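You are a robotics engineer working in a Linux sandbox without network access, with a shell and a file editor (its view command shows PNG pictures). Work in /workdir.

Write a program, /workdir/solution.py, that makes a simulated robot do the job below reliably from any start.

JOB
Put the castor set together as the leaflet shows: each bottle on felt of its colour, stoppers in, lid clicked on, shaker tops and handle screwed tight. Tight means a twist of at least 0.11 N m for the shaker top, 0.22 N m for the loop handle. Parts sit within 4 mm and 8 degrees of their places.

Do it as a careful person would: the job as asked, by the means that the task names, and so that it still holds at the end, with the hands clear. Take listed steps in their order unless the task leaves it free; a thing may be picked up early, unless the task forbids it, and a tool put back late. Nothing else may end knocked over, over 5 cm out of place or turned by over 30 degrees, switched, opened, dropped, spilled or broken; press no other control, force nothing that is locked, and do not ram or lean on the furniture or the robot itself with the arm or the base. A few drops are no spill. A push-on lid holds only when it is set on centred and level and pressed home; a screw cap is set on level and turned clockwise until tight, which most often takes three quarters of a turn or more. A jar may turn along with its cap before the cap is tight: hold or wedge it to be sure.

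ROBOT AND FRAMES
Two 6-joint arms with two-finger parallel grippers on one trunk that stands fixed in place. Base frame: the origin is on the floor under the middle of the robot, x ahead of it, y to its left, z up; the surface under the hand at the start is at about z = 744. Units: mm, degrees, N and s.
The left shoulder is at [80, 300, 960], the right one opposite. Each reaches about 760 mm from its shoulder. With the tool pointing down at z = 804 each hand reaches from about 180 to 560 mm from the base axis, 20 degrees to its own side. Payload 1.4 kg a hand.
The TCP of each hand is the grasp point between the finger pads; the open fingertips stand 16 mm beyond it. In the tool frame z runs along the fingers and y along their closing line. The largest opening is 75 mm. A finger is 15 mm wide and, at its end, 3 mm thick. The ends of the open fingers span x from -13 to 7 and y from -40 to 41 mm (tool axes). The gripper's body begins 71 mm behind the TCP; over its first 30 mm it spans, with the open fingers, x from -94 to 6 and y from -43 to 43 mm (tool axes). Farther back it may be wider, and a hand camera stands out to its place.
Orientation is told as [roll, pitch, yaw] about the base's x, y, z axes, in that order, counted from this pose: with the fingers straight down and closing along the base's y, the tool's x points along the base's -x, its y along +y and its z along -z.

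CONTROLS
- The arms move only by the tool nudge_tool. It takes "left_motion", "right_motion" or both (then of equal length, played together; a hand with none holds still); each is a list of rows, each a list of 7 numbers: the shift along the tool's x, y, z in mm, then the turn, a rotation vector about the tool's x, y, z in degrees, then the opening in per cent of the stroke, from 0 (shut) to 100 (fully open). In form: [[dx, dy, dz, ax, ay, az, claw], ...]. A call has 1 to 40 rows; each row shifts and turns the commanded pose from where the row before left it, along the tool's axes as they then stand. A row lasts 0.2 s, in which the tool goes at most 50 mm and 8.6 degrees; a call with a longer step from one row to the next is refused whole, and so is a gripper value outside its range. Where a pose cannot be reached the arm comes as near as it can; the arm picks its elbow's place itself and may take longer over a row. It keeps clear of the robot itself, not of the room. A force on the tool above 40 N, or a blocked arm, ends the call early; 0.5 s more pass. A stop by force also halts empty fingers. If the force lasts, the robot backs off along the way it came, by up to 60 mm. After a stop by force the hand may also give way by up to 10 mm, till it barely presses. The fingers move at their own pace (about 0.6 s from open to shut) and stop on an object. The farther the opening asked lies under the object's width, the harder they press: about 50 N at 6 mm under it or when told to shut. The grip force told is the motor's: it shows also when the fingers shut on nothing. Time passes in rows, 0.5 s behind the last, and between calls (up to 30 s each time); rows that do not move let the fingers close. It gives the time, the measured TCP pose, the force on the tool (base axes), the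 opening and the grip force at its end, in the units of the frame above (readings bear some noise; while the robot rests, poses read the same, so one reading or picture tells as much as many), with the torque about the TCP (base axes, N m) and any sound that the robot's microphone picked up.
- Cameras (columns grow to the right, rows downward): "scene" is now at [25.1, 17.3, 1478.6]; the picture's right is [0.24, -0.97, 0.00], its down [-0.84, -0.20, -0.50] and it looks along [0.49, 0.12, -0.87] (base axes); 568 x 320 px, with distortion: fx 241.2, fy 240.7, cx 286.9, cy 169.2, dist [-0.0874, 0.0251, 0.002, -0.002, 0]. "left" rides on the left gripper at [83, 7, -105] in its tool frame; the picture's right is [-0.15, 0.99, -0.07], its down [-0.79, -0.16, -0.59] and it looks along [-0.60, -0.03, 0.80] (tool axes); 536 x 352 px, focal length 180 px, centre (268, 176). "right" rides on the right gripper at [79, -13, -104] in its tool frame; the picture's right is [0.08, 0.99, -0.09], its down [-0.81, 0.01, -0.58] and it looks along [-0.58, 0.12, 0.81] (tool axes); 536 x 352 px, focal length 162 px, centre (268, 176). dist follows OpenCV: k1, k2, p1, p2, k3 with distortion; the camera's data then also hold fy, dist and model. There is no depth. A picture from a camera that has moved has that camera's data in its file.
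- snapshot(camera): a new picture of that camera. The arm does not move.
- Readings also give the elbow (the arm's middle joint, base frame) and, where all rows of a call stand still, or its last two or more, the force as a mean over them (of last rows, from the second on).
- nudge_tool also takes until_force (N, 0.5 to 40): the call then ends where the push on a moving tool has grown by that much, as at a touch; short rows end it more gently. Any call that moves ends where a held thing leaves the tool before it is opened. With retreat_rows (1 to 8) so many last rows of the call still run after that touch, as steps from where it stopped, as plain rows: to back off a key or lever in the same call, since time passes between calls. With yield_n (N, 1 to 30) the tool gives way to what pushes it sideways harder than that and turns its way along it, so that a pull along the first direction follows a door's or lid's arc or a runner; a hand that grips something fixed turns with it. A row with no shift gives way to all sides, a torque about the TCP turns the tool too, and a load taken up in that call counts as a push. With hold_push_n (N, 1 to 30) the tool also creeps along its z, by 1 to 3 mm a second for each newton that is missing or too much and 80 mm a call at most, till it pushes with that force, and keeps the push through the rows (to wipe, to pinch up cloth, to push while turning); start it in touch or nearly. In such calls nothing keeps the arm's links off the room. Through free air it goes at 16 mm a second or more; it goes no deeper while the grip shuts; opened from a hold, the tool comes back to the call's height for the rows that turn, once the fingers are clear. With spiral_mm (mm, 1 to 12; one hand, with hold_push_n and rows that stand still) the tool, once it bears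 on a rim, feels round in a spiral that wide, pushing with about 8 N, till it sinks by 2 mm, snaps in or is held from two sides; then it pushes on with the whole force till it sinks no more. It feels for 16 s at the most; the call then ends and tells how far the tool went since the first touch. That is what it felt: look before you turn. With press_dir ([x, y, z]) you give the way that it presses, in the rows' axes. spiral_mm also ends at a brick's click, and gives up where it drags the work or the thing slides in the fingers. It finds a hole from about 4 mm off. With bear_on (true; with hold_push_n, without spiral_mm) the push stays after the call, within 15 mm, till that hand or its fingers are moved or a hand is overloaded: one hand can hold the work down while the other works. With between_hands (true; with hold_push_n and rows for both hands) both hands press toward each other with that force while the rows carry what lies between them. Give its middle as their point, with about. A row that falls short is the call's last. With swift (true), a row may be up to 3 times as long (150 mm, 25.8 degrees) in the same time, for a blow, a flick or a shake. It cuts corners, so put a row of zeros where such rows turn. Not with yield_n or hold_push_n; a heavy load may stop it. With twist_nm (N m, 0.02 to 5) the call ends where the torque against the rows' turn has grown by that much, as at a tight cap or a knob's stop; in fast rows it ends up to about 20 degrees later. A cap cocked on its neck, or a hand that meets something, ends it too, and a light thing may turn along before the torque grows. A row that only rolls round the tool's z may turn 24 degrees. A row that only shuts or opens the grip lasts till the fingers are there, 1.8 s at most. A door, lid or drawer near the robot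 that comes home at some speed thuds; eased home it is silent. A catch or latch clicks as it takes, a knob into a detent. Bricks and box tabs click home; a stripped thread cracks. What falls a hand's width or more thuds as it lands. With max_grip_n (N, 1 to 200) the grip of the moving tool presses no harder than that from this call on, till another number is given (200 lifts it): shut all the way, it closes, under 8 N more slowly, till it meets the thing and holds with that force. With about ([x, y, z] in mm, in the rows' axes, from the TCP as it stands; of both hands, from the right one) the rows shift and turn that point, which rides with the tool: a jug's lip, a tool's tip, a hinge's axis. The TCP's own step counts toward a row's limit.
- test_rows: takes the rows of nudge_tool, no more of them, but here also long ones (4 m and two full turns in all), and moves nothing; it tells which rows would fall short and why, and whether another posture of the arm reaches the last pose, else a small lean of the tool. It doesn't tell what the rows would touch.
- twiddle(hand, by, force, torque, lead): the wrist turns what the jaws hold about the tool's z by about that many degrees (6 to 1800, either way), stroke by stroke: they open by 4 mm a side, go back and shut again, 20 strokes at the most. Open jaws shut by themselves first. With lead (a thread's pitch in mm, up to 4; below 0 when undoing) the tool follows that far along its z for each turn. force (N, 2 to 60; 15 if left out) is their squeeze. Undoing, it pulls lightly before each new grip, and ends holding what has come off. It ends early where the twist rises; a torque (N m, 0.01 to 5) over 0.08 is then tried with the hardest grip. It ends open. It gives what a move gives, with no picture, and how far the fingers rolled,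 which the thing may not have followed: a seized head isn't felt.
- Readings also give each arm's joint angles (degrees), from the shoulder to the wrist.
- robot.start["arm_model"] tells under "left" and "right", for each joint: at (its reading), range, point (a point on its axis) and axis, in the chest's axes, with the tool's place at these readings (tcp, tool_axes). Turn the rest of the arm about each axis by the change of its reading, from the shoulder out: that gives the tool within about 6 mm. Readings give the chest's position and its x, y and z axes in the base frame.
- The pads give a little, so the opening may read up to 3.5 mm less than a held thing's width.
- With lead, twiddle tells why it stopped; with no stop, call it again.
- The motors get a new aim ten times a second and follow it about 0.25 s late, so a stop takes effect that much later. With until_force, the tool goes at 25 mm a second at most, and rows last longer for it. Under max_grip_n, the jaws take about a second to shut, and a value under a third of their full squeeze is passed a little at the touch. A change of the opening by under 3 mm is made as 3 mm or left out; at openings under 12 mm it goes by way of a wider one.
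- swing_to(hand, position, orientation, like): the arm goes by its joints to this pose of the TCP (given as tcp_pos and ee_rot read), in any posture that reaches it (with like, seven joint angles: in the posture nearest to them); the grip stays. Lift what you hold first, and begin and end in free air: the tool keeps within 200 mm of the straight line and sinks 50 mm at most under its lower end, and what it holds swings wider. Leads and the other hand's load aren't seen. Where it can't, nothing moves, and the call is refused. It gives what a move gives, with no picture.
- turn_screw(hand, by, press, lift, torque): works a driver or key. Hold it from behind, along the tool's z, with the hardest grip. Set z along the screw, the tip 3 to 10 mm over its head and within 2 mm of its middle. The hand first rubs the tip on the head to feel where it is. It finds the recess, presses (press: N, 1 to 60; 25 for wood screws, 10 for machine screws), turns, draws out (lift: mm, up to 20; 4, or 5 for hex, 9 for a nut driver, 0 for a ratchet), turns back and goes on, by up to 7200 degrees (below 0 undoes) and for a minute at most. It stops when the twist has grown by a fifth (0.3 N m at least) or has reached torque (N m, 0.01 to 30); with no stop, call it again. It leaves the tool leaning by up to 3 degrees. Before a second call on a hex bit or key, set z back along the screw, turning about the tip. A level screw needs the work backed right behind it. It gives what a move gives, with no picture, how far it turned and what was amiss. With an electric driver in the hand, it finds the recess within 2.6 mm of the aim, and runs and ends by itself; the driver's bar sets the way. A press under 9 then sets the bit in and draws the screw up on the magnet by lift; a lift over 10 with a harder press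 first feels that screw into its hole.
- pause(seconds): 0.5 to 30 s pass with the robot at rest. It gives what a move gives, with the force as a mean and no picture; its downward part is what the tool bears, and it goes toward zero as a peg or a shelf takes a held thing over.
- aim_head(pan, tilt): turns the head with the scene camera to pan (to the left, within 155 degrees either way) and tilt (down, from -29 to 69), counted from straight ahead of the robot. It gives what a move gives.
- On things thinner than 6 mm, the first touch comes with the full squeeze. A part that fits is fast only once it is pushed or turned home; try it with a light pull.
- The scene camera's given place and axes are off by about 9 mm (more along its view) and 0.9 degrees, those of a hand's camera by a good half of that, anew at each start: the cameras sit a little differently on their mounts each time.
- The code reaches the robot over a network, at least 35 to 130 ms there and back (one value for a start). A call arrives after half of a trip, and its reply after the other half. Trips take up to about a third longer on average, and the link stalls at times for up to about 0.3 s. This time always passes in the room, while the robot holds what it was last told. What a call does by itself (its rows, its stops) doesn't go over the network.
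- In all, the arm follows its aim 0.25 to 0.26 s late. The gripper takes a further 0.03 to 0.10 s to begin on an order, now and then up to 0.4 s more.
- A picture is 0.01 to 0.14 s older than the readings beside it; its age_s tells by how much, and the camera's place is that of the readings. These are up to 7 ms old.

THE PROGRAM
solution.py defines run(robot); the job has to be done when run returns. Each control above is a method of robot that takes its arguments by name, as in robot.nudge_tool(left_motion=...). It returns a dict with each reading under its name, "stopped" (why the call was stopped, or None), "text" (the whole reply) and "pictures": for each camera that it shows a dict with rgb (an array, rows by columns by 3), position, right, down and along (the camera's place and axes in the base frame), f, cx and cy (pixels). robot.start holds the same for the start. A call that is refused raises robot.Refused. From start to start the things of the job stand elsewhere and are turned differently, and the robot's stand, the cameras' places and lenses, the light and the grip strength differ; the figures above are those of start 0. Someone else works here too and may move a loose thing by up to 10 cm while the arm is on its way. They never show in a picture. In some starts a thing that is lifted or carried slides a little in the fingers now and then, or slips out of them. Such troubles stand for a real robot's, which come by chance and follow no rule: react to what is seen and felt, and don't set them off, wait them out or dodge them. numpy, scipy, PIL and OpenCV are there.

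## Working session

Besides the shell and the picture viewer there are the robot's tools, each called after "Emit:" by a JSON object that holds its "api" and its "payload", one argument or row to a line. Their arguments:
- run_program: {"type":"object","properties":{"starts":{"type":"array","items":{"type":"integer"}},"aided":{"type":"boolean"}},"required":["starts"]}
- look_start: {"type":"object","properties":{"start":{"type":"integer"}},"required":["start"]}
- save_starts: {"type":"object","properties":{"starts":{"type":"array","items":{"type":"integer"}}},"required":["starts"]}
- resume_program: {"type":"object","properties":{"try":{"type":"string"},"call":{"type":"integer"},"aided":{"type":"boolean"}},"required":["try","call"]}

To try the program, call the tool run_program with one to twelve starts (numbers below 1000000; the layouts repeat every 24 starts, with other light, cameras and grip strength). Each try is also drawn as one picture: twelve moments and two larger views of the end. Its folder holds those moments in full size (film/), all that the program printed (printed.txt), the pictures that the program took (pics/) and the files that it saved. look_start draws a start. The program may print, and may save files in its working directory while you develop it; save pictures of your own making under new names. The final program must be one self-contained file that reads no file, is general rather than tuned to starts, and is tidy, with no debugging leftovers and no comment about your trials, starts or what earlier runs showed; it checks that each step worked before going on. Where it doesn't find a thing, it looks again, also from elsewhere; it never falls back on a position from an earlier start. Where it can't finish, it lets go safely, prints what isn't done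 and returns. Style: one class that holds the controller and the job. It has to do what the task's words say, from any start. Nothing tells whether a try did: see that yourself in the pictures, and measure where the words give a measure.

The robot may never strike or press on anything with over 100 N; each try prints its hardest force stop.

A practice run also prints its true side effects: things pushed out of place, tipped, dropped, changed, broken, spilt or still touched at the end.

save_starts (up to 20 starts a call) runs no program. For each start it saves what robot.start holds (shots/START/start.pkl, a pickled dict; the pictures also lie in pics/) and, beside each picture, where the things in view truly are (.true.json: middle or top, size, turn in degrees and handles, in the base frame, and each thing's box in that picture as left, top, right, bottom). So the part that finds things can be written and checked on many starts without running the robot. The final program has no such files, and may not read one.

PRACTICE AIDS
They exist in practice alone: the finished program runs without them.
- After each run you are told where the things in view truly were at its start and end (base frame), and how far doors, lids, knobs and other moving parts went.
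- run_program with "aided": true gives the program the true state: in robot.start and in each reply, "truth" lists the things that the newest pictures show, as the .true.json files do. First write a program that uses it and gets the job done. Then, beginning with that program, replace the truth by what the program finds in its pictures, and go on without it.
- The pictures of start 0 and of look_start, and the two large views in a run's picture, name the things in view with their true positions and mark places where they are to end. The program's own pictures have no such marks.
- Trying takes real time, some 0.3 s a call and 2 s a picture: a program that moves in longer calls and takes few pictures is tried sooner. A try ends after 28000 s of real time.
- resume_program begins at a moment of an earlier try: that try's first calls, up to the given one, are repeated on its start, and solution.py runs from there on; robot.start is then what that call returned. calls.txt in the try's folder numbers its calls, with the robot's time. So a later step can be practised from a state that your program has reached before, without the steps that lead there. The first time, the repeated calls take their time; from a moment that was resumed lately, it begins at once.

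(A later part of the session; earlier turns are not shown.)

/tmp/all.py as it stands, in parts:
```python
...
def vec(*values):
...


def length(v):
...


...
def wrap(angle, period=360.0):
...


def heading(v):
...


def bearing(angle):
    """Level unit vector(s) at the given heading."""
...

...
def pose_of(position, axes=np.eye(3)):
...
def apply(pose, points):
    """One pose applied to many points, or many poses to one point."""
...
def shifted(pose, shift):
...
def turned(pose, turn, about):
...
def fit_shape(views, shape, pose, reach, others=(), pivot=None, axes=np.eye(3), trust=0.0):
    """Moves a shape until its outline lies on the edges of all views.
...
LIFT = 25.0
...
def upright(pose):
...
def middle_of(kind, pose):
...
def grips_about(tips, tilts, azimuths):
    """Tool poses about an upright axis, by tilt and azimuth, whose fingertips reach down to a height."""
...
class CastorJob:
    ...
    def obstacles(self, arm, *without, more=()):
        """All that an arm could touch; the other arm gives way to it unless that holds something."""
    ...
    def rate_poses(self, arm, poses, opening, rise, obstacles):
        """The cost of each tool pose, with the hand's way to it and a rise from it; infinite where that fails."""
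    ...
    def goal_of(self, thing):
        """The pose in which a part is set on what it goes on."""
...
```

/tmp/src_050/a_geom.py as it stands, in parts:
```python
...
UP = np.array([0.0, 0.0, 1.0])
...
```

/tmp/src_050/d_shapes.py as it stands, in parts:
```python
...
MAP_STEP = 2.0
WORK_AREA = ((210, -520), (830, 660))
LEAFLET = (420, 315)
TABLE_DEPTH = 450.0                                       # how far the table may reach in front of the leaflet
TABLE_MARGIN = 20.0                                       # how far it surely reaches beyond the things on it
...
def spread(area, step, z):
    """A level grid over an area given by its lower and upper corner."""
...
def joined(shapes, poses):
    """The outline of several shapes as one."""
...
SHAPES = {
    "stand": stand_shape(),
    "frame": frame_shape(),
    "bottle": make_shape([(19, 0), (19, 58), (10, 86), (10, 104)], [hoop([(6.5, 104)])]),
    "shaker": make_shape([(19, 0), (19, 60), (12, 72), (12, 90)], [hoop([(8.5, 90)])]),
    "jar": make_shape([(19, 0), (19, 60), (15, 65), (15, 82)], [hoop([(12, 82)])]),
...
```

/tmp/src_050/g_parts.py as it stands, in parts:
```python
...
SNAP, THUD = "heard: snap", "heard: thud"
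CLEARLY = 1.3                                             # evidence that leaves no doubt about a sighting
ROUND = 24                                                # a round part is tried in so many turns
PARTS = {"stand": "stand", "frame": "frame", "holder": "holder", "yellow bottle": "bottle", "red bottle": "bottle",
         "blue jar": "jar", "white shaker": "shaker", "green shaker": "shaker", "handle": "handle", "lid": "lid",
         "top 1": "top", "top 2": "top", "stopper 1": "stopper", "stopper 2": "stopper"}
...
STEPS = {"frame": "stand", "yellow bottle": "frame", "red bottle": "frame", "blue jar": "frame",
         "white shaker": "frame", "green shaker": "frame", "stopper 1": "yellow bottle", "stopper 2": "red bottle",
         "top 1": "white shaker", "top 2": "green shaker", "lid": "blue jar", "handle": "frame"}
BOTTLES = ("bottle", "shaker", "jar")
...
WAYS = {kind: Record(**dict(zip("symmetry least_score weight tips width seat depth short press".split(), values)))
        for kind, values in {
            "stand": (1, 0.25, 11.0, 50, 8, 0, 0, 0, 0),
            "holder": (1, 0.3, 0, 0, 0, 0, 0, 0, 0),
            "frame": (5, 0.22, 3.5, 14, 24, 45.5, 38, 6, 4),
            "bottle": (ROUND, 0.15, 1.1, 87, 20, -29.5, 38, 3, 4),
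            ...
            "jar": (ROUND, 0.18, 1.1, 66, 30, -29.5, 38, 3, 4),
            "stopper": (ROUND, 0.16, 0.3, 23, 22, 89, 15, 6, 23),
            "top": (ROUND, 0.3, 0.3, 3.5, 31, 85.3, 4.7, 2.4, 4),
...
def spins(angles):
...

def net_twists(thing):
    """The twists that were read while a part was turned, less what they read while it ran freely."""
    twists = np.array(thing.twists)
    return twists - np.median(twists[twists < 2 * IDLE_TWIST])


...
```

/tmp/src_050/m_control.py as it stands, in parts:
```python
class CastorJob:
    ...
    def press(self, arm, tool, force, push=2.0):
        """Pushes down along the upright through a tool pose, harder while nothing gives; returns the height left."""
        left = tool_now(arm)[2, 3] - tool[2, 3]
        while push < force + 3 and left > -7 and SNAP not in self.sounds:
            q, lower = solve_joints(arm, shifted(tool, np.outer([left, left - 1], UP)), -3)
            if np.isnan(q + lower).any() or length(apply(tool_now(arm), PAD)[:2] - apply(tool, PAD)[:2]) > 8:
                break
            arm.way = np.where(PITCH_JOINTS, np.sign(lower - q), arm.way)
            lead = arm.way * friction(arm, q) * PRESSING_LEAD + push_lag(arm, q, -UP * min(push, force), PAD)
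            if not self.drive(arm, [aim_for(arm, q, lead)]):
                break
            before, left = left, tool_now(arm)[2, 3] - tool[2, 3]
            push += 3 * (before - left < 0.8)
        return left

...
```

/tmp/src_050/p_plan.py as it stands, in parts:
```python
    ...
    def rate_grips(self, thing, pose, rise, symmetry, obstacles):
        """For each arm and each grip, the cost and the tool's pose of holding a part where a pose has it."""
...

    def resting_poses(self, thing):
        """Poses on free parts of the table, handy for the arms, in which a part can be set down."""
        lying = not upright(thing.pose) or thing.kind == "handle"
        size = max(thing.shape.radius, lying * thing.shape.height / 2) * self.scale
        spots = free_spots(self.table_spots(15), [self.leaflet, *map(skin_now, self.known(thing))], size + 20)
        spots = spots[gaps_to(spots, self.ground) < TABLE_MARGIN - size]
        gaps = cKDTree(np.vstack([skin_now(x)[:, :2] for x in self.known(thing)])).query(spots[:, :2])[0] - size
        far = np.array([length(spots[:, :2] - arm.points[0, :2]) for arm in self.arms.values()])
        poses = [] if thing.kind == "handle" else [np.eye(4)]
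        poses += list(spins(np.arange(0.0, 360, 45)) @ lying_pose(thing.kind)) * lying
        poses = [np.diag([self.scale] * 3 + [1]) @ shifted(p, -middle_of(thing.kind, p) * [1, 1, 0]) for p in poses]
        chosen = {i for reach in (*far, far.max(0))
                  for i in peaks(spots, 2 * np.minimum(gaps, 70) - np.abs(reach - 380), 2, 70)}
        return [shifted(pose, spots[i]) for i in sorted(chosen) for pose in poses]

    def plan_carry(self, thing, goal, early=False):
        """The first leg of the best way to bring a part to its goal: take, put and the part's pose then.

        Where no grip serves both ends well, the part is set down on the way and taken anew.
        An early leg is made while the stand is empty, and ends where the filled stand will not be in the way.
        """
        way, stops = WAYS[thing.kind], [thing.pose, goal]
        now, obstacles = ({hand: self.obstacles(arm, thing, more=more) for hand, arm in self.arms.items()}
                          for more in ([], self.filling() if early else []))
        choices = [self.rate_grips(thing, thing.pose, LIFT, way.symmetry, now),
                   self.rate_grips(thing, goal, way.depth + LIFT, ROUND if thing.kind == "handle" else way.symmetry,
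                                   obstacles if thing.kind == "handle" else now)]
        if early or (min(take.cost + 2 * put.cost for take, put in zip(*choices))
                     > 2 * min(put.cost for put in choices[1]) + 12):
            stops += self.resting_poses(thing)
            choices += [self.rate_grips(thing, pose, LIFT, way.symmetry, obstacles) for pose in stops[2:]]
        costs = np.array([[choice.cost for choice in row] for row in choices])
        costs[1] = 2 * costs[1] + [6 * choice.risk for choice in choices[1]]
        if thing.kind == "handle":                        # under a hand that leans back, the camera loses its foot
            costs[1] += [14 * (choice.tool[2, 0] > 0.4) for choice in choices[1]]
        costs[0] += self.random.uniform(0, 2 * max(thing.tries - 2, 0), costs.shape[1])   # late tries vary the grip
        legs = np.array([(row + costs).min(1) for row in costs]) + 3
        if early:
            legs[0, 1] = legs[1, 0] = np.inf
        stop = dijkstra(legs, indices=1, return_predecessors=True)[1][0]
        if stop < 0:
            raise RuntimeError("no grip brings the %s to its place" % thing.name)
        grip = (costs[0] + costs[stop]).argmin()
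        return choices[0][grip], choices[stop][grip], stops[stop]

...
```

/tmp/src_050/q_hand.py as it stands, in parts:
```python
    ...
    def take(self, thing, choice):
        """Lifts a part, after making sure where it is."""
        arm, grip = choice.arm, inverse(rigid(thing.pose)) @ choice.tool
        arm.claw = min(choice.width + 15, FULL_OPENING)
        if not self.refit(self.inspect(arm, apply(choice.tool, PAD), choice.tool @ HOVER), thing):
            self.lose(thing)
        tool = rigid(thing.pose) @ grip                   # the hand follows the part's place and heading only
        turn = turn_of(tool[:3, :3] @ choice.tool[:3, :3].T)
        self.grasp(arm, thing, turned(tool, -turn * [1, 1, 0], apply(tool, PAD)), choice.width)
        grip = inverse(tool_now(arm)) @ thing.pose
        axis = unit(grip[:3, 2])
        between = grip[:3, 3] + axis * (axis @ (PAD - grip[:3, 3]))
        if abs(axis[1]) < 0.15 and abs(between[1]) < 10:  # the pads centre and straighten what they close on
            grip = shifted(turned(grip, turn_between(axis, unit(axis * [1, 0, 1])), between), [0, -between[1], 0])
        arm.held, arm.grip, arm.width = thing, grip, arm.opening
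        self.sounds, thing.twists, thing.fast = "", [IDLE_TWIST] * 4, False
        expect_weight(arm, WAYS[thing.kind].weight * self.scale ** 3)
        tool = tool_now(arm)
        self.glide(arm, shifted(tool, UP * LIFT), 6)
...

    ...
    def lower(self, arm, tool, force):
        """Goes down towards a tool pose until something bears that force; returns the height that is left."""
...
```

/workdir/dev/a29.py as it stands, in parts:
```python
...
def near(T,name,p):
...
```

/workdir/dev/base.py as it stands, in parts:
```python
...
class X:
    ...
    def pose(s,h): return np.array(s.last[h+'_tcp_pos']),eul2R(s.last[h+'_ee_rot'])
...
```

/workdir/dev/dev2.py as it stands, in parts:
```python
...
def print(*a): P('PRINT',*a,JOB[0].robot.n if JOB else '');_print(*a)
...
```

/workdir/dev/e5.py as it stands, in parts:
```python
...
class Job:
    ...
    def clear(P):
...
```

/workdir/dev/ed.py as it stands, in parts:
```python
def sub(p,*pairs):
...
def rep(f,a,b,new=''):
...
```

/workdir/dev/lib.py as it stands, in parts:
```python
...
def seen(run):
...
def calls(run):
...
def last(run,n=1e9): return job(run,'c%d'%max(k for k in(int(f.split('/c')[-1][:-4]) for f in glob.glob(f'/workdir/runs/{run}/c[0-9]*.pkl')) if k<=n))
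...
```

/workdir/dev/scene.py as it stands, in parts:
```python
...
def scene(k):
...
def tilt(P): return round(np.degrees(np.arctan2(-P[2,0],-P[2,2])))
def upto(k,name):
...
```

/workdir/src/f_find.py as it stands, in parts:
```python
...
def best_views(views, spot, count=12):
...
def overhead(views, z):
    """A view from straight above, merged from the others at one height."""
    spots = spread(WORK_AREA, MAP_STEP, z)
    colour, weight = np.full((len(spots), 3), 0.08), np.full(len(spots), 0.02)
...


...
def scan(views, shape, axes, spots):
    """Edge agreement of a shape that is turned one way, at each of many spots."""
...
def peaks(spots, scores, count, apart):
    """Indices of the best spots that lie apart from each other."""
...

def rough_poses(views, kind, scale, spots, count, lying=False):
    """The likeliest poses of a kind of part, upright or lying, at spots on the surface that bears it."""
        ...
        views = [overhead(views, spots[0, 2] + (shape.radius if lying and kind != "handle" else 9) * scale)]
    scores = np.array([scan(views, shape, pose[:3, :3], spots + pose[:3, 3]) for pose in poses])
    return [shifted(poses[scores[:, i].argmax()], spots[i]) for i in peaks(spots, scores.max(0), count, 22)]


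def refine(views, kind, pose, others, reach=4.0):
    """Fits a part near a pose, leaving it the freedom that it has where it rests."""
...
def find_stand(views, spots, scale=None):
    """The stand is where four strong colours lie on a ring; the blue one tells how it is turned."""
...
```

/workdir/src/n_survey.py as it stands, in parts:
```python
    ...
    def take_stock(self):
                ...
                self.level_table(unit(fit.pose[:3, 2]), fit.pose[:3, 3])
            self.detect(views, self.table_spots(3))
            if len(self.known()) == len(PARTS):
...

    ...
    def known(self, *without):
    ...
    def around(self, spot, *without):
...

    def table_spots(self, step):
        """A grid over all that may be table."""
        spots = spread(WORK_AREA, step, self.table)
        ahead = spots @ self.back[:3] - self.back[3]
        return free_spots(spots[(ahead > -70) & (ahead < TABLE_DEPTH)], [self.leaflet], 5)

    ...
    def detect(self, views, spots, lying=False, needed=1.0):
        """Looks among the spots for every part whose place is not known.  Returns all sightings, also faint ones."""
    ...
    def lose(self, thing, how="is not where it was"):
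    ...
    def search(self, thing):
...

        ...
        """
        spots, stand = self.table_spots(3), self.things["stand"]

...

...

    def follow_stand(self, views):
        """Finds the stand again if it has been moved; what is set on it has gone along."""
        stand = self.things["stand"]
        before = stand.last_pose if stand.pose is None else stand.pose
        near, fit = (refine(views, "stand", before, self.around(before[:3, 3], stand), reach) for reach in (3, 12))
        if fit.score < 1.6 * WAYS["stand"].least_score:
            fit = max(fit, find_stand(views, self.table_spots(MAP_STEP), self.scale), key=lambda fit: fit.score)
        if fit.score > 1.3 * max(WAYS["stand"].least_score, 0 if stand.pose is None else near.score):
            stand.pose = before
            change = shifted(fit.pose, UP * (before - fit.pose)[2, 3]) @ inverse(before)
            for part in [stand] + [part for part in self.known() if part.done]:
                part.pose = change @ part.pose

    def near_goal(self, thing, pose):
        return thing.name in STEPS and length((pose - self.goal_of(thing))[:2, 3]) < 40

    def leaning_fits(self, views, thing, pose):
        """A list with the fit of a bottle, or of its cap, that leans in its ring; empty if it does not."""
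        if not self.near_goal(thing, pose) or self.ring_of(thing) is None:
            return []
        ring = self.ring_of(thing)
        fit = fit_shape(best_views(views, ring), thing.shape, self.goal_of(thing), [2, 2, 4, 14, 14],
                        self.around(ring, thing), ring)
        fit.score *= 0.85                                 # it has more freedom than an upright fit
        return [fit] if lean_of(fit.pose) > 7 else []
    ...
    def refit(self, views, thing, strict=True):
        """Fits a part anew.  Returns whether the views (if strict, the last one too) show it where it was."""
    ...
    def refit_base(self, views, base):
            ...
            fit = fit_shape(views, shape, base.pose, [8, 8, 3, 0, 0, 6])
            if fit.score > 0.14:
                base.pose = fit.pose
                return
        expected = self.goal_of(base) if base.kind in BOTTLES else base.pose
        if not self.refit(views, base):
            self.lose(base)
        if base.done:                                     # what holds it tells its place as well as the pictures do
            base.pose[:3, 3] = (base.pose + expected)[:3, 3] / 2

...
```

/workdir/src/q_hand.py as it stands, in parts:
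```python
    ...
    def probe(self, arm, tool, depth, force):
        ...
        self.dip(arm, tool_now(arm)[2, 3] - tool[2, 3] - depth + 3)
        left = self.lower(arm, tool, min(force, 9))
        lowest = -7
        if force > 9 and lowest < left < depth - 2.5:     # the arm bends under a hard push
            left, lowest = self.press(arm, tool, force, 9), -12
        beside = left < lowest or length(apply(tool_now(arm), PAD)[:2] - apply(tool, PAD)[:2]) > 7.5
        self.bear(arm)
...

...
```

```bash
cd /workdir && grep -H "TRUTH off castor stand" runs/0[34]*/log.txt | cut -c1-120 | head -5; echo ---; for f in runs/0{39,41,48}_*/log.txt; do awk -v f=$(basename $(dirname $f)) '/^#/{n=$2} n=="STOPPER"&&/^  press/{l=$0} n=="STOPPER"&&/^  =>/{k=split(l,a," ");printf "%s ",substr(f,10);for(i=k-6;i<k;i++){sub(/.*,/,"",a[i]);printf "%s ",a[i]};print ""}' $f; done | paste - - | cut -c1-150 | head -30; grep -h VERDICT runs/041*/log.txt | cut -c1-30 | tr '\n' ' '
```

```text
runs/036_start16/log.txt:TRUTH off castor stand 136 [378. 317. 786.] 3 call 1308
runs/036_start16/log.txt:TRUTH off castor stand 71 [384. 248. 788.] 8 call 1311
runs/036_start16/log.txt:TRUTH off castor stand 41 [445. 225. 778.] 1 call 1313
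---
16 -0.8:20 -1.6:20 -2.1:20 -2.4:24 -4.9:25 -5.4:27 	16 -0.2:18 -2.9:19 -4.9:19 -5.5:19 -5.4:22 -5.6:24 
19 -0.3:19 0.5:22 -2.3:23 -1.8:24 -4.2:26 -4.6:28 	19 3.5:13 4.8:14 3.7:15 1.7:17 -5.5:23 -5.7:26 
20 -0.7:19 -2.2:21 -1.5:20 -1.7:24 -3.3:25 -3.8:26 	24 1.2:15 1.8:17 3.5:22 -2.6:23 -2.4:25 -2.3:27 
24 1.6:18 1.1:18 2.2:21 -2.8:23 -3.1:25 -2.9:26 	25 1.2:19 -1.4:21 -1.5:22 -4.4:24 -4.8:24 -1.6:-0 
25 0.9:22 -1.5:24 -3.0:24 -3.9:24 -3.9:24 -4.2:26 	28 -1.2:14 -1.4:18 -0.2:20 -0.1:25 -3.7:24 -3.5:27 
28 0.1:19 -1.4:21 -1.4:22 0.4:24 -5.1:24 -5.3:26 	29 4.4:18 0.4:20 0.5:22 -0.6:26 -1.4:26 -2.2:28 
29 4.9:18 1.0:21 1.0:24 -2.2:24 -2.1:24 -1.7:29 	31 0.7:19 3.0:21 -0.4:23 -2.6:23 -2.6:26 -2.2:26 
31 0.0:22 0.1:21 -2.0:24 -1.6:24 -2.8:27 -2.8:27 	33 1.0:19 -0.7:23 -0.9:21 0.6:25 -4.0:26 -4.4:28 
34 -0.5:17 -0.6:20 0.7:24 0.1:24 -3.5:26 -3.9:27 	36 2.2:16 1.3:16 0.7:18 -0.1:21 -0.6:25 -0.2:25 
36 0.3:18 0.5:18 0.6:21 -4.6:22 -4.8:24 -4.6:26 	37 2.2:18 -0.8:20 -1.2:22 0.7:25 -4.1:25 -4.3:26 
37 -2.2:19 -1.7:20 -1.9:23 -5.2:25 -6.2:25 -6.4:25 	50 0.4:18 -1.3:23 -1.4:22 0.8:27 -1.7:27 -2.0:29 
50 0.9:19 0.7:19 0.4:23 -3.0:25 -3.1:26 -2.9:27 	51 -0.8:20 -1.0:24 -2.5:25 -3.7:26 -3.7:25 -3.8:29 
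51 1.3:19 -0.8:22 -0.8:23 -1.2:26 -3.4:28 -3.5:28 	54 0.4:20 -0.9:22 -0.8:22 -3.8:24 -3.8:25 -3.7:28 
54 -0.4:20 -3.3:19 -3.3:19 -0.9:22 -4.8:23 -7.3:24 	56 3.6:21 2.3:20 2.0:22 3.3:26 -0.1:28 -0.0:27 
56 -1.5:18 -1.7:19 0.5:24 -3.5:22 -3.4:25 -3.1:26 	59 1.3:15 -1.5:17 0.1:23 -2.3:18 -4.2:26 -4.3:26 
59 3.2:18 1.6:22 1.5:23 2.8:28 -0.8:27 -0.7:26 	62 0.4:17 1.7:21 -0.7:23 -1.7:24 -1.7:24 -1.7:26 
62 1.4:20 -0.8:20 -2.3:21 -2.5:22 -2.1:25 -2.0:25 	63 2.3:19 1.5:21 1.4:22 -1.0:24 -1.3:25 -1.4:28 
63 2.1:20 1.2:21 0.8:21 0.5:24 -2.2:26 -2.3:27 	65 -0.5:21 -0.1:22 -2.3:24 -2.3:25 -3.7:27 -3.7:27 
65 4.4:18 -1.1:21 -0.9:24 -4.4:25 -4.3:26 -4.2:27 	66 0.4:15 0.6:18 2.0:22 1.2:24 -2.6:26 -2.5:26 
66 1.3:20 0.7:20 0.8:23 0.9:27 -2.0:29 -2.1:29 	69 2.9:17 1.1:21 0.7:20 -0.5:24 -0.6:26 0.8:28 
69 -0.3:21 -1.2:20 -1.2:21 -0.6:25 -3.8:27 -4.2:27 	70 0.8:19 -0.8:22 -1.7:22 -1.7:22 -1.3:24 -1.1:26 
70 1.7:16 2.7:19 2.0:22 -0.6:25 -0.6:27 -0.3:28 	71 1.4:18 1.2:21 -0.6:23 -1.0:25 -2.4:26 -2.5:26 
71 -1.3:20 -1.5:20 0.3:25 -3.7:25 -4.7:26 -4.8:29 	190 1.5:16 2.3:19 -1.5:20 -2.0:22 -1.7:25 -1.2:27 
190 2.1:19 1.0:21 0.9:21 -2.4:23 -2.3:26 -2.2:28 	
VERDICT y 1 0/-0; r 0 1/-0; w  VERDICT y 1 0/-1; r 0 1/-1; w  VERDICT y 1 1/0; r 1 1/0; w 1  VERDICT y 1 0/-0; r 1 0/-0; w  VERDICT y 1 0/-0; r 1 0/-0; w  VERDICT y 2 1/0; r 1 0/0; w 1  VERDICT y 2 1/-1; r 1 0/0; w 2 VERDICT y 1 1/0; r 1 1/0; w 1  VERDICT y 2 0/0; r 1 0/0; w 1  VERDICT y 1 0/0; r 0 1/0; w 1  VERDICT y 1 0/0; r 1 0/0; w 2  VERDICT y 1 0/0; r 1 1/0; w 1  
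```

```bash
cd /workdir/dev && export OPENBLAS_NUM_THREADS=1 && python3 - <<'E'
from ed import *
# harder press, with room for the arm's bending
sub('g_parts.py','"stopper": (ROUND, 0.16, 0.3, 23, 22, 89, 15, 6, 23)','"stopper": (ROUND, 0.16, 0.3, 23, 22, 89, 15, 6, 26)',
'''def net_twists(thing):''','''def leeway(force):
    """How far below a seat the readings may go while it bears the part; the arm bends under a hard push."""
    return 7 if force <= 9 else 13


def net_twists(thing):''')
sub('m_control.py','left > -7 and SNAP','left > -leeway(force) and SNAP')
sub('q_hand.py','''        left = self.lower(arm, tool, min(force, 9))
        lowest = -7
        if force > 9 and lowest < left < depth - 2.5:     # the arm bends under a hard push
            left, lowest = self.press(arm, tool, force, 9), -12
''','''        left, lowest = self.lower(arm, tool, min(force, 9)), -leeway(9)
        if force > 9 and lowest < left < depth - 2.5:
            left, lowest = self.press(arm, tool, force, 9), -leeway(force)
''')
# wider search
sub('d_shapes.py','''WORK_AREA = ((210, -520), (830, 660))
''','''WORK_AREA = ((210, -520), (830, 660))
SEARCH_AREA = ((186, -620), (850, 760))                   # where a part may get to when it is moved or dropped
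''')
sub('f_find.py','spots = spread(WORK_AREA, MAP_STEP, z)','spots = spread(SEARCH_AREA, MAP_STEP, z)')
sub('n_survey.py','''    def table_spots(self, step):
        """A grid over all that may be table."""
        spots = spread(WORK_AREA, step, self.table)
''','''    def table_spots(self, step, area=WORK_AREA):
        """A grid over all that may be table."""
        spots = spread(area, step, self.table)
''','spots, stand = self.table_spots(3), self.things["stand"]','spots, stand = self.table_spots(3, SEARCH_AREA), self.things["stand"]',
'self.detect(views, self.table_spots(3))','self.detect(views, self.table_spots(3, SEARCH_AREA if attempt else WORK_AREA))')
E
cat > a55.py <<'E'
from lib import *
R=np.random.default_rng(0)
for run in sys.argv[1:]:
    V=list(seen(run).values())[-5:];P=V[-1].poses;true=P['stand']
    names=[n for n in STEPS if n!='handle']
    shape=joined([SHAPES['stand']]+[SHAPES[PARTS[n]] for n in names],inverse(true)@np.array([true]+[P[n] for n in names]))
    t0=time.time();o=[run,'alone %d'%(100*refine(V,'stand',true,[],3).score),'joined %d'%(100*fit_shape(V,shape,true,[3,3,4,0,0,3]).score)]
    for d,y in((30,18),(70,-25)):
        b=shifted(true@spins(y),bearing(R.uniform(0,360))*d)
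        sp=spread(((-110,-110),(110,110)),3,0)+b[:3,3];sc=scan(V,shape,b[:3,:3],sp)
        F=[fit_shape(V,shape,pose_of(sp[i],b[:3,:3]),[12,12,4,0,0,36]) for i in peaks(sp,sc,3,15)]
        o+=['| near %d'%(100*fit_shape(V,shape,b,[12,12,4,0,0,12]).score),'/%d'%(100*refine(V,'stand',b,[],12).score)]+['%d:%.0f,%.0f'%(100*f.score,length((f.pose-true)[:2,3]),wrap(heading(f.pose[:3,0])-heading(true[:3,0]))) for f in F]
    print(*o,round(time.time()-t0),flush=True)
E
(python3 a55.py 041_start{50,51,54,56,59,62} & python3 a55.py 041_start{63,65,66,69,70,71}; wait)
```

```text
041_start63 alone 21 joined 27 | near 6 /6 5:100,20 16:2,0 24:1,-1 | near 7 /5 5:89,-29 7:81,-36 3:112,2 10
041_start50 alone 19 joined 23 | near 4 /3 13:5,1 5:12,15 11:7,-2 | near 2 /1 8:35,-37 6:30,-33 3:182,-48 11
041_start65 alone 21 joined 27 | near 4 /4 11:9,8 7:39,39 0:163,-18 | near 1 /2 9:92,-38 4:55,-15 9:36,-35 12
041_start51 alone 21 joined 25 | near 5 /4 20:3,1 4:45,43 5:90,24 | near 4 /2 8:37,-36 7:96,-36 8:37,-36 11
041_start66 alone 25 joined 27 | near 5 /6 3:135,30 8:91,35 27:1,-0 | near 3 /2 6:90,-38 4:170,-34 25:1,-0 11
041_start54 alone 19 joined 27 | near 4 /3 12:7,-1 8:87,35 6:89,31 | near 1 /3 16:3,2 2:177,11 5:71,-12 13
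041_start69 alone 20 joined 25 | near 6 /5 9:39,35 19:4,1 4:118,30 | near 4 /1 4:173,-23 10:36,-36 4:170,-18 12
041_start56 alone 22 joined 25 | near 4 /4 8:85,32 2:57,4 1:121,7 | near 6 /3 5:166,-45 5:176,-27 25:0,-0 12
041_start70 alone 17 joined 26 | near 5 /5 22:2,-1 4:56,12 10:8,-4 | near 3 /3 10:9,3 8:9,-9 7:95,-38 12
041_start59 alone 20 joined 25 | near 4 /3 1:80,18 19:3,1 1:65,-18 | near 1 /2 7:33,-36 25:1,-1 7:32,-37 12
041_start71 alone 18 joined 25 | near 5 /5 7:63,8 5:56,14 7:33,39 | near 4 /1 7:28,-27 7:95,-36 7:37,-36 11
041_start62 alone 19 joined 24 | near 2 /3 13:7,3 23:1,-1 9:91,33 | near 3 /2 14:4,-3 6:91,-37 8:34,-37 11
```

```bash
cd /workdir/dev && export OPENBLAS_NUM_THREADS=1 && python3 - <<'E'
from ed import *
sub('f_find.py','''def rough_poses(views, kind''','''def likeliest(views, shape, poses, shifts, count):
    """The best few of all the poses of a shape, each after each of the shifts."""
    scores = np.array([scan(views, shape, pose[:3, :3], shifts + pose[:3, 3]) for pose in poses])
    return [shifted(poses[scores[:, i].argmax()], shifts[i]) for i in peaks(shifts, scores.max(0), count, 22)]


def rough_poses(views, kind''','''    scores = np.array([scan(views, shape, pose[:3, :3], spots + pose[:3, 3]) for pose in poses])
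    return [shifted(poses[scores[:, i].argmax()], spots[i]) for i in peaks(spots, scores.max(0), count, 22)]
''','''    return likeliest(views, shape, poses, spots, count)
''')
rep('n_survey.py','    def follow_stand(self, views):','    def near_goal(','''    def follow_stand(self, views):
        """Finds the stand again if it has been moved; what is set on it has gone along."""
        stand, parts = self.things["stand"], [part for part in self.known() if part.done]
        before = stand.last_pose if stand.pose is None else stand.pose
        if len(parts) > 1:                                # the bottles hide the stand, so all are fitted as one
            shape = joined([stand.shape] + [part.shape for part in parts],
                           [np.eye(4)] + [inverse(before) @ part.pose for part in parts])
            moved = likeliest(views, shape, before @ spins(np.arange(-40, 41, 8)), spread(MOVE_AREA, 3, 0), 3)
            near, *fits = (fit_shape(best_views(views, pose[:3, 3]), shape, pose, [4, 4, 4, 0, 0, 5])
                           for pose in [before] + moved)
            fits, least = [fit for fit in fits if fit.count > 1500], SET_SCORE
        else:
            near, *fits = (refine(views, "stand", before, self.around(before[:3, 3], stand), mm) for mm in (3, 12))
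            least = WAYS["stand"].least_score
            if fits[0].score < 1.6 * least:
                fits.append(find_stand(views, self.table_spots(MAP_STEP), self.scale))
        fit = max(fits, key=lambda fit: fit.score, default=None)
        if fit and fit.score > 1.3 * max(least, 0 if stand.pose is None else near.score):
            stand.pose = before
            change = shifted(fit.pose, UP * (before - fit.pose)[2, 3]) @ inverse(before)
            for part in [stand] + parts:
                part.pose = change @ part.pose

''')
sub('d_shapes.py','''LEAFLET = (420''','''MOVE_AREA = ((-111, -111), (111, 111))                    # how far the stand may be pushed
LEAFLET = (420''')
sub('g_parts.py','''ROUND = 24 ''','''SET_SCORE = 0.14                                          # edge agreement from which several parts as one count as seen
ROUND = 24 ''')
sub('q_hand.py','''            if fit.score > 0.14:
                base.pose = fit.pose
                return
        expected = self.goal_of(base) if base.kind in BOTTLES else base.pose
        if not self.refit(views, base):
            self.lose(base)
''','''            if fit.score > SET_SCORE:
                base.pose = fit.pose
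                return
        expected = self.goal_of(base) if base.kind in BOTTLES else base.pose
        if not self.refit(views, base):                   # a frame full of bottles moves only with the stand
            self.lose(self.things["stand"] if base.kind == "frame" and caps else base)
''')
E
grep -n "^Record\|class Record" -A3 ../src/a_geom.py; cat > a56.py <<'E'
from lib import *
import lib
R=np.random.default_rng(0);F=[];f0=lib.fit_shape
def rec(*a,**k): F.append(f0(*a,**k));return F[-1]
lib.fit_shape=rec
for run in sys.argv[1:]:
    V=seen(run);C=calls(run);groups=[];cur=[]
    for n,v in V.items():
        if 'views_about' in C[n].st and len(cur)<5: cur.append(v)
        else:
            if cur: groups.append(cur)
            cur=[v] if 'views_about' in C[n].st else []
    out=[]
    for g in (groups[::2]+[cur])[-6:]:
        if not g: continue
        s=last(run,g[0].n)
        for k,t in s.things.items(): t.pose=g[0].poses[k];t.done&=t.pose is not None
        st=s.things['stand'];k=sum(t.done for t in s.known())
        if k<2 or st.pose is None: continue
        true=st.pose.copy();F.clear();s.follow_stand(g);o='%d: %d c%d'%(k,100*F[0].score,F[0].count)
        o+=' ph%d'%max([0]+[100*f.score for f in F if length((f.pose-true)[:2,3])>12 and f.count>1500])
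        if length(st.pose-true).max()>0: o+=' MOVED %.0f'%length((st.pose-true)[:2,3])
        ch=shifted(true@spins(R.uniform(-30,30)),bearing(R.uniform(0,360))*R.uniform(15,100))@inverse(st.pose)
        for t in [st]+[t for t in s.known() if t.done]: t.pose=ch@t.pose
        s.follow_stand(g);out.append(o+' e%.0f,%.0f'%(length((st.pose-true)[:2,3]),wrap(heading(st.pose[:3,0])-heading(true[:3,0]))))
    print(run,' | '.join(out),flush=True)
E
ls -d ../runs/040_* | sed 's/.*\///' | tr '\n' ' '; (timeout 550 python3 a56.py $(ls -d ../runs/040_* | sed 's/.*\///') 041_start{50,51} & timeout 550 python3 a56.py 039_start{20,24,29,33} 041_start{63,65,70,71}; wait)
```

```text
040_start13 040_start26 040_start27 040_start30 040_start32 040_start34 040_start35 040_start38 040_start40 040_start5 039_start20 5: 17 c2088 ph0 e18,8 | 5: 33 c4685 ph14 e1,0 | 5: 33 c4666 ph13 e1,0 | 5: 32 c4689 ph14 e1,0 | 5: 0 c0 ph0 e77,21
040_start13 7: 28 c2476 ph0 e1,-0 | 7: 28 c1002 ph0 e93,-29 | 7: 27 c967 ph0 e61,6 | 7: 27 c979 ph0 e15,26 | 8: 30 c3348 ph11 e1,-0
039_start24 11: 25 c7933 ph9 e1,-0
040_start26 10: 22 c2277 ph13 e2,-0 | 10: 22 c2275 ph13 e0,-1 | 10: 20 c1066 ph0 e70,-23 | 10: 23 c1166 ph0 e100,7 | 10: 20 c1072 ph0 e70,29
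040_start27 3: 29 c1629 ph17 e3,-0 | 3: 28 c1560 ph22 e1,1 | 6: 33 c445 ph0 e94,-1
039_start29 2: 15 c1034 ph5 e17,-12 | 11: 27 c5785 ph10 e1,-0 | 11: 23 c7802 ph8 e1,0
040_start30 6: 30 c4709 ph9 e1,-0 | 8: 30 c3647 ph7 e1,0 | 9: 28 c5053 ph9 e1,-1
039_start33 6: 24 c2734 ph15 e2,-1 | 6: 11 c2026 ph20 MOVED 18 e17,-7 | 6: 13 c358 ph12 e41,13 | 6: 11 c241 ph0 e94,-1 | 4: 14 c4924 ph24 MOVED 14 e15,-7
041_start63 11: 27 c7635 ph11 e3,-2
040_start32 10: 0 c0 ph0 e82,-25 | 10: 16 c1044 ph0 e20,-16 | 10: 24 c2374 ph17 e0,1 | 10: 23 c2216 ph10 e3,-0 | 10: 19 c1043 ph0 e23,-6 | 10: 23 c2228 ph12 e3,-0
041_start65 3: 33 c4582 ph10 e1,-0 | 11: 27 c7895 ph9 e1,-0
041_start70 11: 26 c7965 ph9 e1,-1
040_start34 8: 31 c1144 ph0 e46,-18 | 8: 28 c1146 ph0 e94,-24 | 8: 29 c1146 ph0 e57,-4 | 8: 20 c1161 ph0 e100,-4 | 8: 30 c4686 ph8 e1,0
041_start71 11: 20 c1843 ph0 e53,-10 | 11: 26 c8338 ph7 e0,0
040_start35 4: 28 c3171 ph4 e1,-1 | 9: 23 c1077 ph0 e75,-5 | 9: 17 c987 ph0 e77,26 | 9: 17 c969 ph0 e16,26 | 9: 17 c995 ph0 e96,22
040_start38 8: 30 c7006 ph10 e1,0 | 8: 37 c1252 ph0 e35,19 | 8: 32 c2284 ph15 e0,0 | 8: 22 c1498 ph9 e94,2 | 8: 31 c7005 ph11 e1,0Traceback (most recent call last):
  File "<stdin>", line 40, in <module>
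  File "/workdir/dev/ed.py", line 5, in sub
    assert a in s,a
           ^^^^^^
AssertionError:             if fit.score > 0.14:
                base.pose = fit.pose
                return
        expected = self.goal_of(base) if base.kind in BOTTLES else base.pose
        if not self.refit(views, base):
            self.lose(base)
```

```bash
cd /workdir/dev && export OPENBLAS_NUM_THREADS=1 && python3 - <<'E'
from ed import *
sub('n_survey.py','''            if fit.score > 0.14:
''','''            if fit.score > SET_SCORE:
''','''        if not self.refit(views, base):
            self.lose(base)
''','''        if not self.refit(views, base):                   # a frame full of bottles moves only with the stand
            self.lose(self.things["stand"] if base.kind == "frame" and caps else base)
''','fit.count > 1500','fit.count > 3000')
sub('p_plan.py','''        choices = [self.rate_grips(thing, thing.pose, LIFT, way.symmetry, now),
''','''        choices = [self.rate_takes(thing, now),
''','''    def resting_poses(self, thing):''','''    def rate_takes(self, thing, obstacles):
        """The grips on a part where it is.  If none reaches a lying part, the fingers close on it askew and turn it."""
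        way = WAYS[thing.kind]
        takes = self.rate_grips(thing, thing.pose, LIFT, way.symmetry, obstacles)
        for skew in () if upright(thing.pose) else (-12, 12, -24, 24):
            if all(take.cost == np.inf for take in takes):
                pose = turned(thing.pose, UP * skew, apply(thing.pose, UP * (way.tips + 10)))
                takes = self.rate_grips(thing, pose, LIFT, way.symmetry, obstacles)
                for take in takes:
                    take.cost = np.inf if take.risk else take.cost
        return takes

    def resting_poses(self, thing):''')
sub('q_hand.py','if abs(axis[1]) < 0.15 and abs(between[1]) < 10:  #','if abs(axis[1]) < 0.5 and abs(between[1]) < 10:   #')
E
cat > a57.py <<'E'
from scene import *
if sys.argv[1]=='a':
    V=seen('039_start33');C=calls('039_start33');p=None
    for n,v in V.items():
        x=[x for x in v.truth if x['name']=='castor stand']
        if x and (x[0]['centre'],x[0]['yaw'])!=p: p=(x[0]['centre'],x[0]['yaw']);print(n,p,v.poses['stand'][:2,3].round())
else:
  for xy,dy in(((762,-237),37),((762,-237),60),((780,-250),20)):
    s=upto(1,'handle');h=s.things['handle'];m=middle_of('handle',h.pose);h.pose=shifted(turned(h.pose,UP*dy,m),vec(*xy,m[2])-m)
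    O={k:s.obstacles(a,h) for k,a in s.arms.items()}
    for skew in(0,-12,12,-24,24,-36,36):
        c=sorted(s.rate_grips(h,turned(h.pose,UP*skew,apply(h.pose,UP*63)),LIFT,2,O),key=lambda c:c.cost)
        if c[0].cost<1e9: print(xy,dy,skew,sum(x.cost<1e9 for x in c),[(x.arm.hand,round(x.width),tilt(x.tool),round(x.cost)) for x in c[:3] if x.cost<1e9])
    print('axis heading',heading(h.pose[:3,2]))
E
python3 a57.py a & python3 a57.py b; wait; python3 -c "
from scene import *
s=scene(1);print(heading(s.things['handle'].pose[:3,2]))"
```

```text
axis heading -43.104575826950736
axis heading -20.104575826950747
axis heading -60.10457582695074
117 ([524.0, 71.0, 784.0], -99.0) [523.  73.]
989 ([524.0, 73.0, 784.0], -99.0) [524.  73.]
1114 ([510.0, 69.0, 784.0], -106.0) [524.  73.]
1116 ([510.0, 69.0, 784.0], -107.0) [524.  73.]
1118 ([510.0, 69.0, 784.0], -106.0) [524.  73.]
1494 ([510.0, 69.0, 784.0], -107.0) [512.  70.]
-80.10457582695074
```

```bash
cd /workdir/dev && export OPENBLAS_NUM_THREADS=1 && grep -n "limits" ../src/b_arm.py; cat > a58.py <<'E'
from scene import *
s=upto(1,'handle');a=s.arms['right'];print(a.limits.T)
for t in(20,30,40,50,60,70):
    o=[]
    for side in(0,25,50,75,90):
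        r=np.arange(560,780,5.);P=np.array([pose_of(a.points[0]*[1,1,0]+vec(x,0,s.table))@grips_about(1,[t],[-side])[0] for x in r])
        c=s.rate_poses(a,P,36,LIFT,cKDTree([[0,0,0]]));o.append(r[c<1e9].max(initial=0))
    print('tilt',t,o)
h=s.things['handle'];m=middle_of('handle',h.pose);h.pose=shifted(turned(h.pose,UP*37,m),vec(762,-237,m[2])-m)
for z in(6,35,63,112): print(z,length((apply(h.pose,UP*z)-a.points[0])[:2]))
E
python3 a58.py | sed 's/np.float64//g'
```

```text
36:        hand=hand, reference=angles, limits=np.array(model["range"], float)[JOINTS],
46:    arm.limits[0, 1] = 80                                 # the arm stays clear of the head's mast
47:    arm.limits[2, 0] = 24                                 # the elbow stays bent
84:    room = np.minimum(q - arm.cal[:6] - arm.limits[:, 0], arm.limits[:, 1] - q + arm.cal[:6])
[[-148.  -88.   24.  -88.    2. -118.]
 [  80.  118.  175.   88.  178.  118.]]
tilt 20 [(570.0), (565.0), (0.0), (0.0), (0.0)]
tilt 30 [(615.0), (605.0), (580.0), (0.0), (0.0)]
tilt 40 [(655.0), (645.0), (605.0), (0.0), (0.0)]
tilt 50 [(695.0), (680.0), (630.0), (0.0), (0.0)]
tilt 60 [(0.0), (0.0), (0.0), (0.0), (0.0)]
tilt 70 [(0.0), (0.0), (0.0), (0.0), (0.0)]
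6 662.2697326872474
35 681.542613650171
63 700.945467891669
112 736.5901860564546
```

```bash
cd /workdir; ls; wc -l src/*; diff -r src /tmp/src_050
```

```text
__pycache__
dev
m0.png
m1.png
mk.sh
pics
runs
shots
show.py
solution.py
src
start0
tr.py
v.png
v2.png
   116 src/a_geom.py
   249 src/b_arm.py
   194 src/c_cam.py
   117 src/d_shapes.py
   165 src/e_fit.py
   175 src/f_find.py
   120 src/g_parts.py
   239 src/m_control.py
   305 src/n_survey.py
   138 src/p_plan.py
   227 src/q_hand.py
    80 src/r_fasten.py
    90 src/s_job.py
     3 src/z_run.py
  2218 total
diff -r src/d_shapes.py /tmp/src_050/d_shapes.py
6,7d5
< SEARCH_AREA = ((186, -620), (850, 760))                   # where a part may get to when it is moved or dropped
< MOVE_AREA = ((-111, -111), (111, 111))                    # how far the stand may be pushed
diff -r src/f_find.py /tmp/src_050/f_find.py
12c12
<     spots = spread(SEARCH_AREA, MAP_STEP, z)
---
>     spots = spread(WORK_AREA, MAP_STEP, z)
65,70d64
< def likeliest(views, shape, poses, shifts, count):
<     """The best few of all the poses of a shape, each after each of the shifts."""
<     scores = np.array([scan(views, shape, pose[:3, :3], shifts + pose[:3, 3]) for pose in poses])
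<     return [shifted(poses[scores[:, i].argmax()], shifts[i]) for i in peaks(shifts, scores.max(0), count, 22)]
< 
< 
80c74,75
<     return likeliest(views, shape, poses, spots, count)
---
>     scores = np.array([scan(views, shape, pose[:3, :3], spots + pose[:3, 3]) for pose in poses])
>     return [shifted(poses[scores[:, i].argmax()], spots[i]) for i in peaks(spots, scores.max(0), count, 22)]
diff -r src/g_parts.py /tmp/src_050/g_parts.py
19d18
< SET_SCORE = 0.14                                          # edge agreement from which several parts as one count as seen
43c42
<             "stopper": (ROUND, 0.16, 0.3, 23, 22, 89, 15, 6, 26),
---
>             "stopper": (ROUND, 0.16, 0.3, 23, 22, 89, 15, 6, 23),
78,82d76
< 
< 
< def leeway(force):
<     """How far below a seat the readings may go while it bears the part; the arm bends under a hard push."""
<     return 7 if force <= 9 else 13
diff -r src/m_control.py /tmp/src_050/m_control.py
134c134
<         while push < force + 3 and left > -leeway(force) and SNAP not in self.sounds:
---
>         while push < force + 3 and left > -7 and SNAP not in self.sounds:
diff -r src/n_survey.py /tmp/src_050/n_survey.py
84c84
<             self.detect(views, self.table_spots(3, SEARCH_AREA if attempt else WORK_AREA))
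---
>             self.detect(views, self.table_spots(3))
134c134
<     def table_spots(self, step, area=WORK_AREA):
---
>     def table_spots(self, step):
136c136
<         spots = spread(area, step, self.table)
---
>         spots = spread(WORK_AREA, step, self.table)
197c197
<         spots, stand = self.table_spots(3, SEARCH_AREA), self.things["stand"]
---
>         spots, stand = self.table_spots(3), self.things["stand"]
224c224
<         stand, parts = self.things["stand"], [part for part in self.known() if part.done]
---
>         stand = self.things["stand"]
226,239c226,229
<         if len(parts) > 1:                                # the bottles hide the stand, so all are fitted as one
<             shape = joined([stand.shape] + [part.shape for part in parts],
<                            [np.eye(4)] + [inverse(before) @ part.pose for part in parts])
<             moved = likeliest(views, shape, before @ spins(np.arange(-40, 41, 8)), spread(MOVE_AREA, 3, 0), 3)
<             near, *fits = (fit_shape(best_views(views, pose[:3, 3]), shape, pose, [4, 4, 4, 0, 0, 5])
<                            for pose in [before] + moved)
<             fits, least = [fit for fit in fits if fit.count > 3000], SET_SCORE
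<         else:
<             near, *fits = (refine(views, "stand", before, self.around(before[:3, 3], stand), mm) for mm in (3, 12))
<             least = WAYS["stand"].least_score
<             if fits[0].score < 1.6 * least:
<                 fits.append(find_stand(views, self.table_spots(MAP_STEP), self.scale))
<         fit = max(fits, key=lambda fit: fit.score, default=None)
<         if fit and fit.score > 1.3 * max(least, 0 if stand.pose is None else near.score):
---
>         near, fit = (refine(views, "stand", before, self.around(before[:3, 3], stand), reach) for reach in (3, 12))
>         if fit.score < 1.6 * WAYS["stand"].least_score:
>             fit = max(fit, find_stand(views, self.table_spots(MAP_STEP), self.scale), key=lambda fit: fit.score)
>         if fit.score > 1.3 * max(WAYS["stand"].least_score, 0 if stand.pose is None else near.score):
242c232
<             for part in [stand] + parts:
---
>             for part in [stand] + [part for part in self.known() if part.done]:
288c278
<             if fit.score > SET_SCORE:
---
>             if fit.score > 0.14:
292,293c282,283
<         if not self.refit(views, base):                   # a frame full of bottles moves only with the stand
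<             self.lose(self.things["stand"] if base.kind == "frame" and caps else base)
---
>         if not self.refit(views, base):
>             self.lose(base)
diff -r src/p_plan.py /tmp/src_050/p_plan.py
29,40d28
<     def rate_takes(self, thing, obstacles):
<         """The grips on a part where it is.  If none reaches a lying part, the fingers close on it askew and turn it."""
<         way = WAYS[thing.kind]
<         takes = self.rate_grips(thing, thing.pose, LIFT, way.symmetry, obstacles)
<         for skew in () if upright(thing.pose) else (-12, 12, -24, 24):
<             if all(take.cost == np.inf for take in takes):
<                 pose = turned(thing.pose, UP * skew, apply(thing.pose, UP * (way.tips + 10)))
<                 takes = self.rate_grips(thing, pose, LIFT, way.symmetry, obstacles)
<                 for take in takes:
<                     take.cost = np.inf if take.risk else take.cost
<         return takes
< 
65c53
<         choices = [self.rate_takes(thing, now),
---
>         choices = [self.rate_grips(thing, thing.pose, LIFT, way.symmetry, now),
diff -r src/q_hand.py /tmp/src_050/q_hand.py
36c36
<         if abs(axis[1]) < 0.5 and abs(between[1]) < 10:   # the pads centre and straighten what they close on
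---
>         if abs(axis[1]) < 0.15 and abs(between[1]) < 10:  # the pads centre and straighten what they close on
112,114c112,115
<         left, lowest = self.lower(arm, tool, min(force, 9)), -leeway(9)
<         if force > 9 and lowest < left < depth - 2.5:
<             left, lowest = self.press(arm, tool, force, 9), -leeway(force)
---
>         left = self.lower(arm, tool, min(force, 9))
>         lowest = -7
>         if force > 9 and lowest < left < depth - 2.5:     # the arm bends under a hard push
>             left, lowest = self.press(arm, tool, force, 9), -12
```

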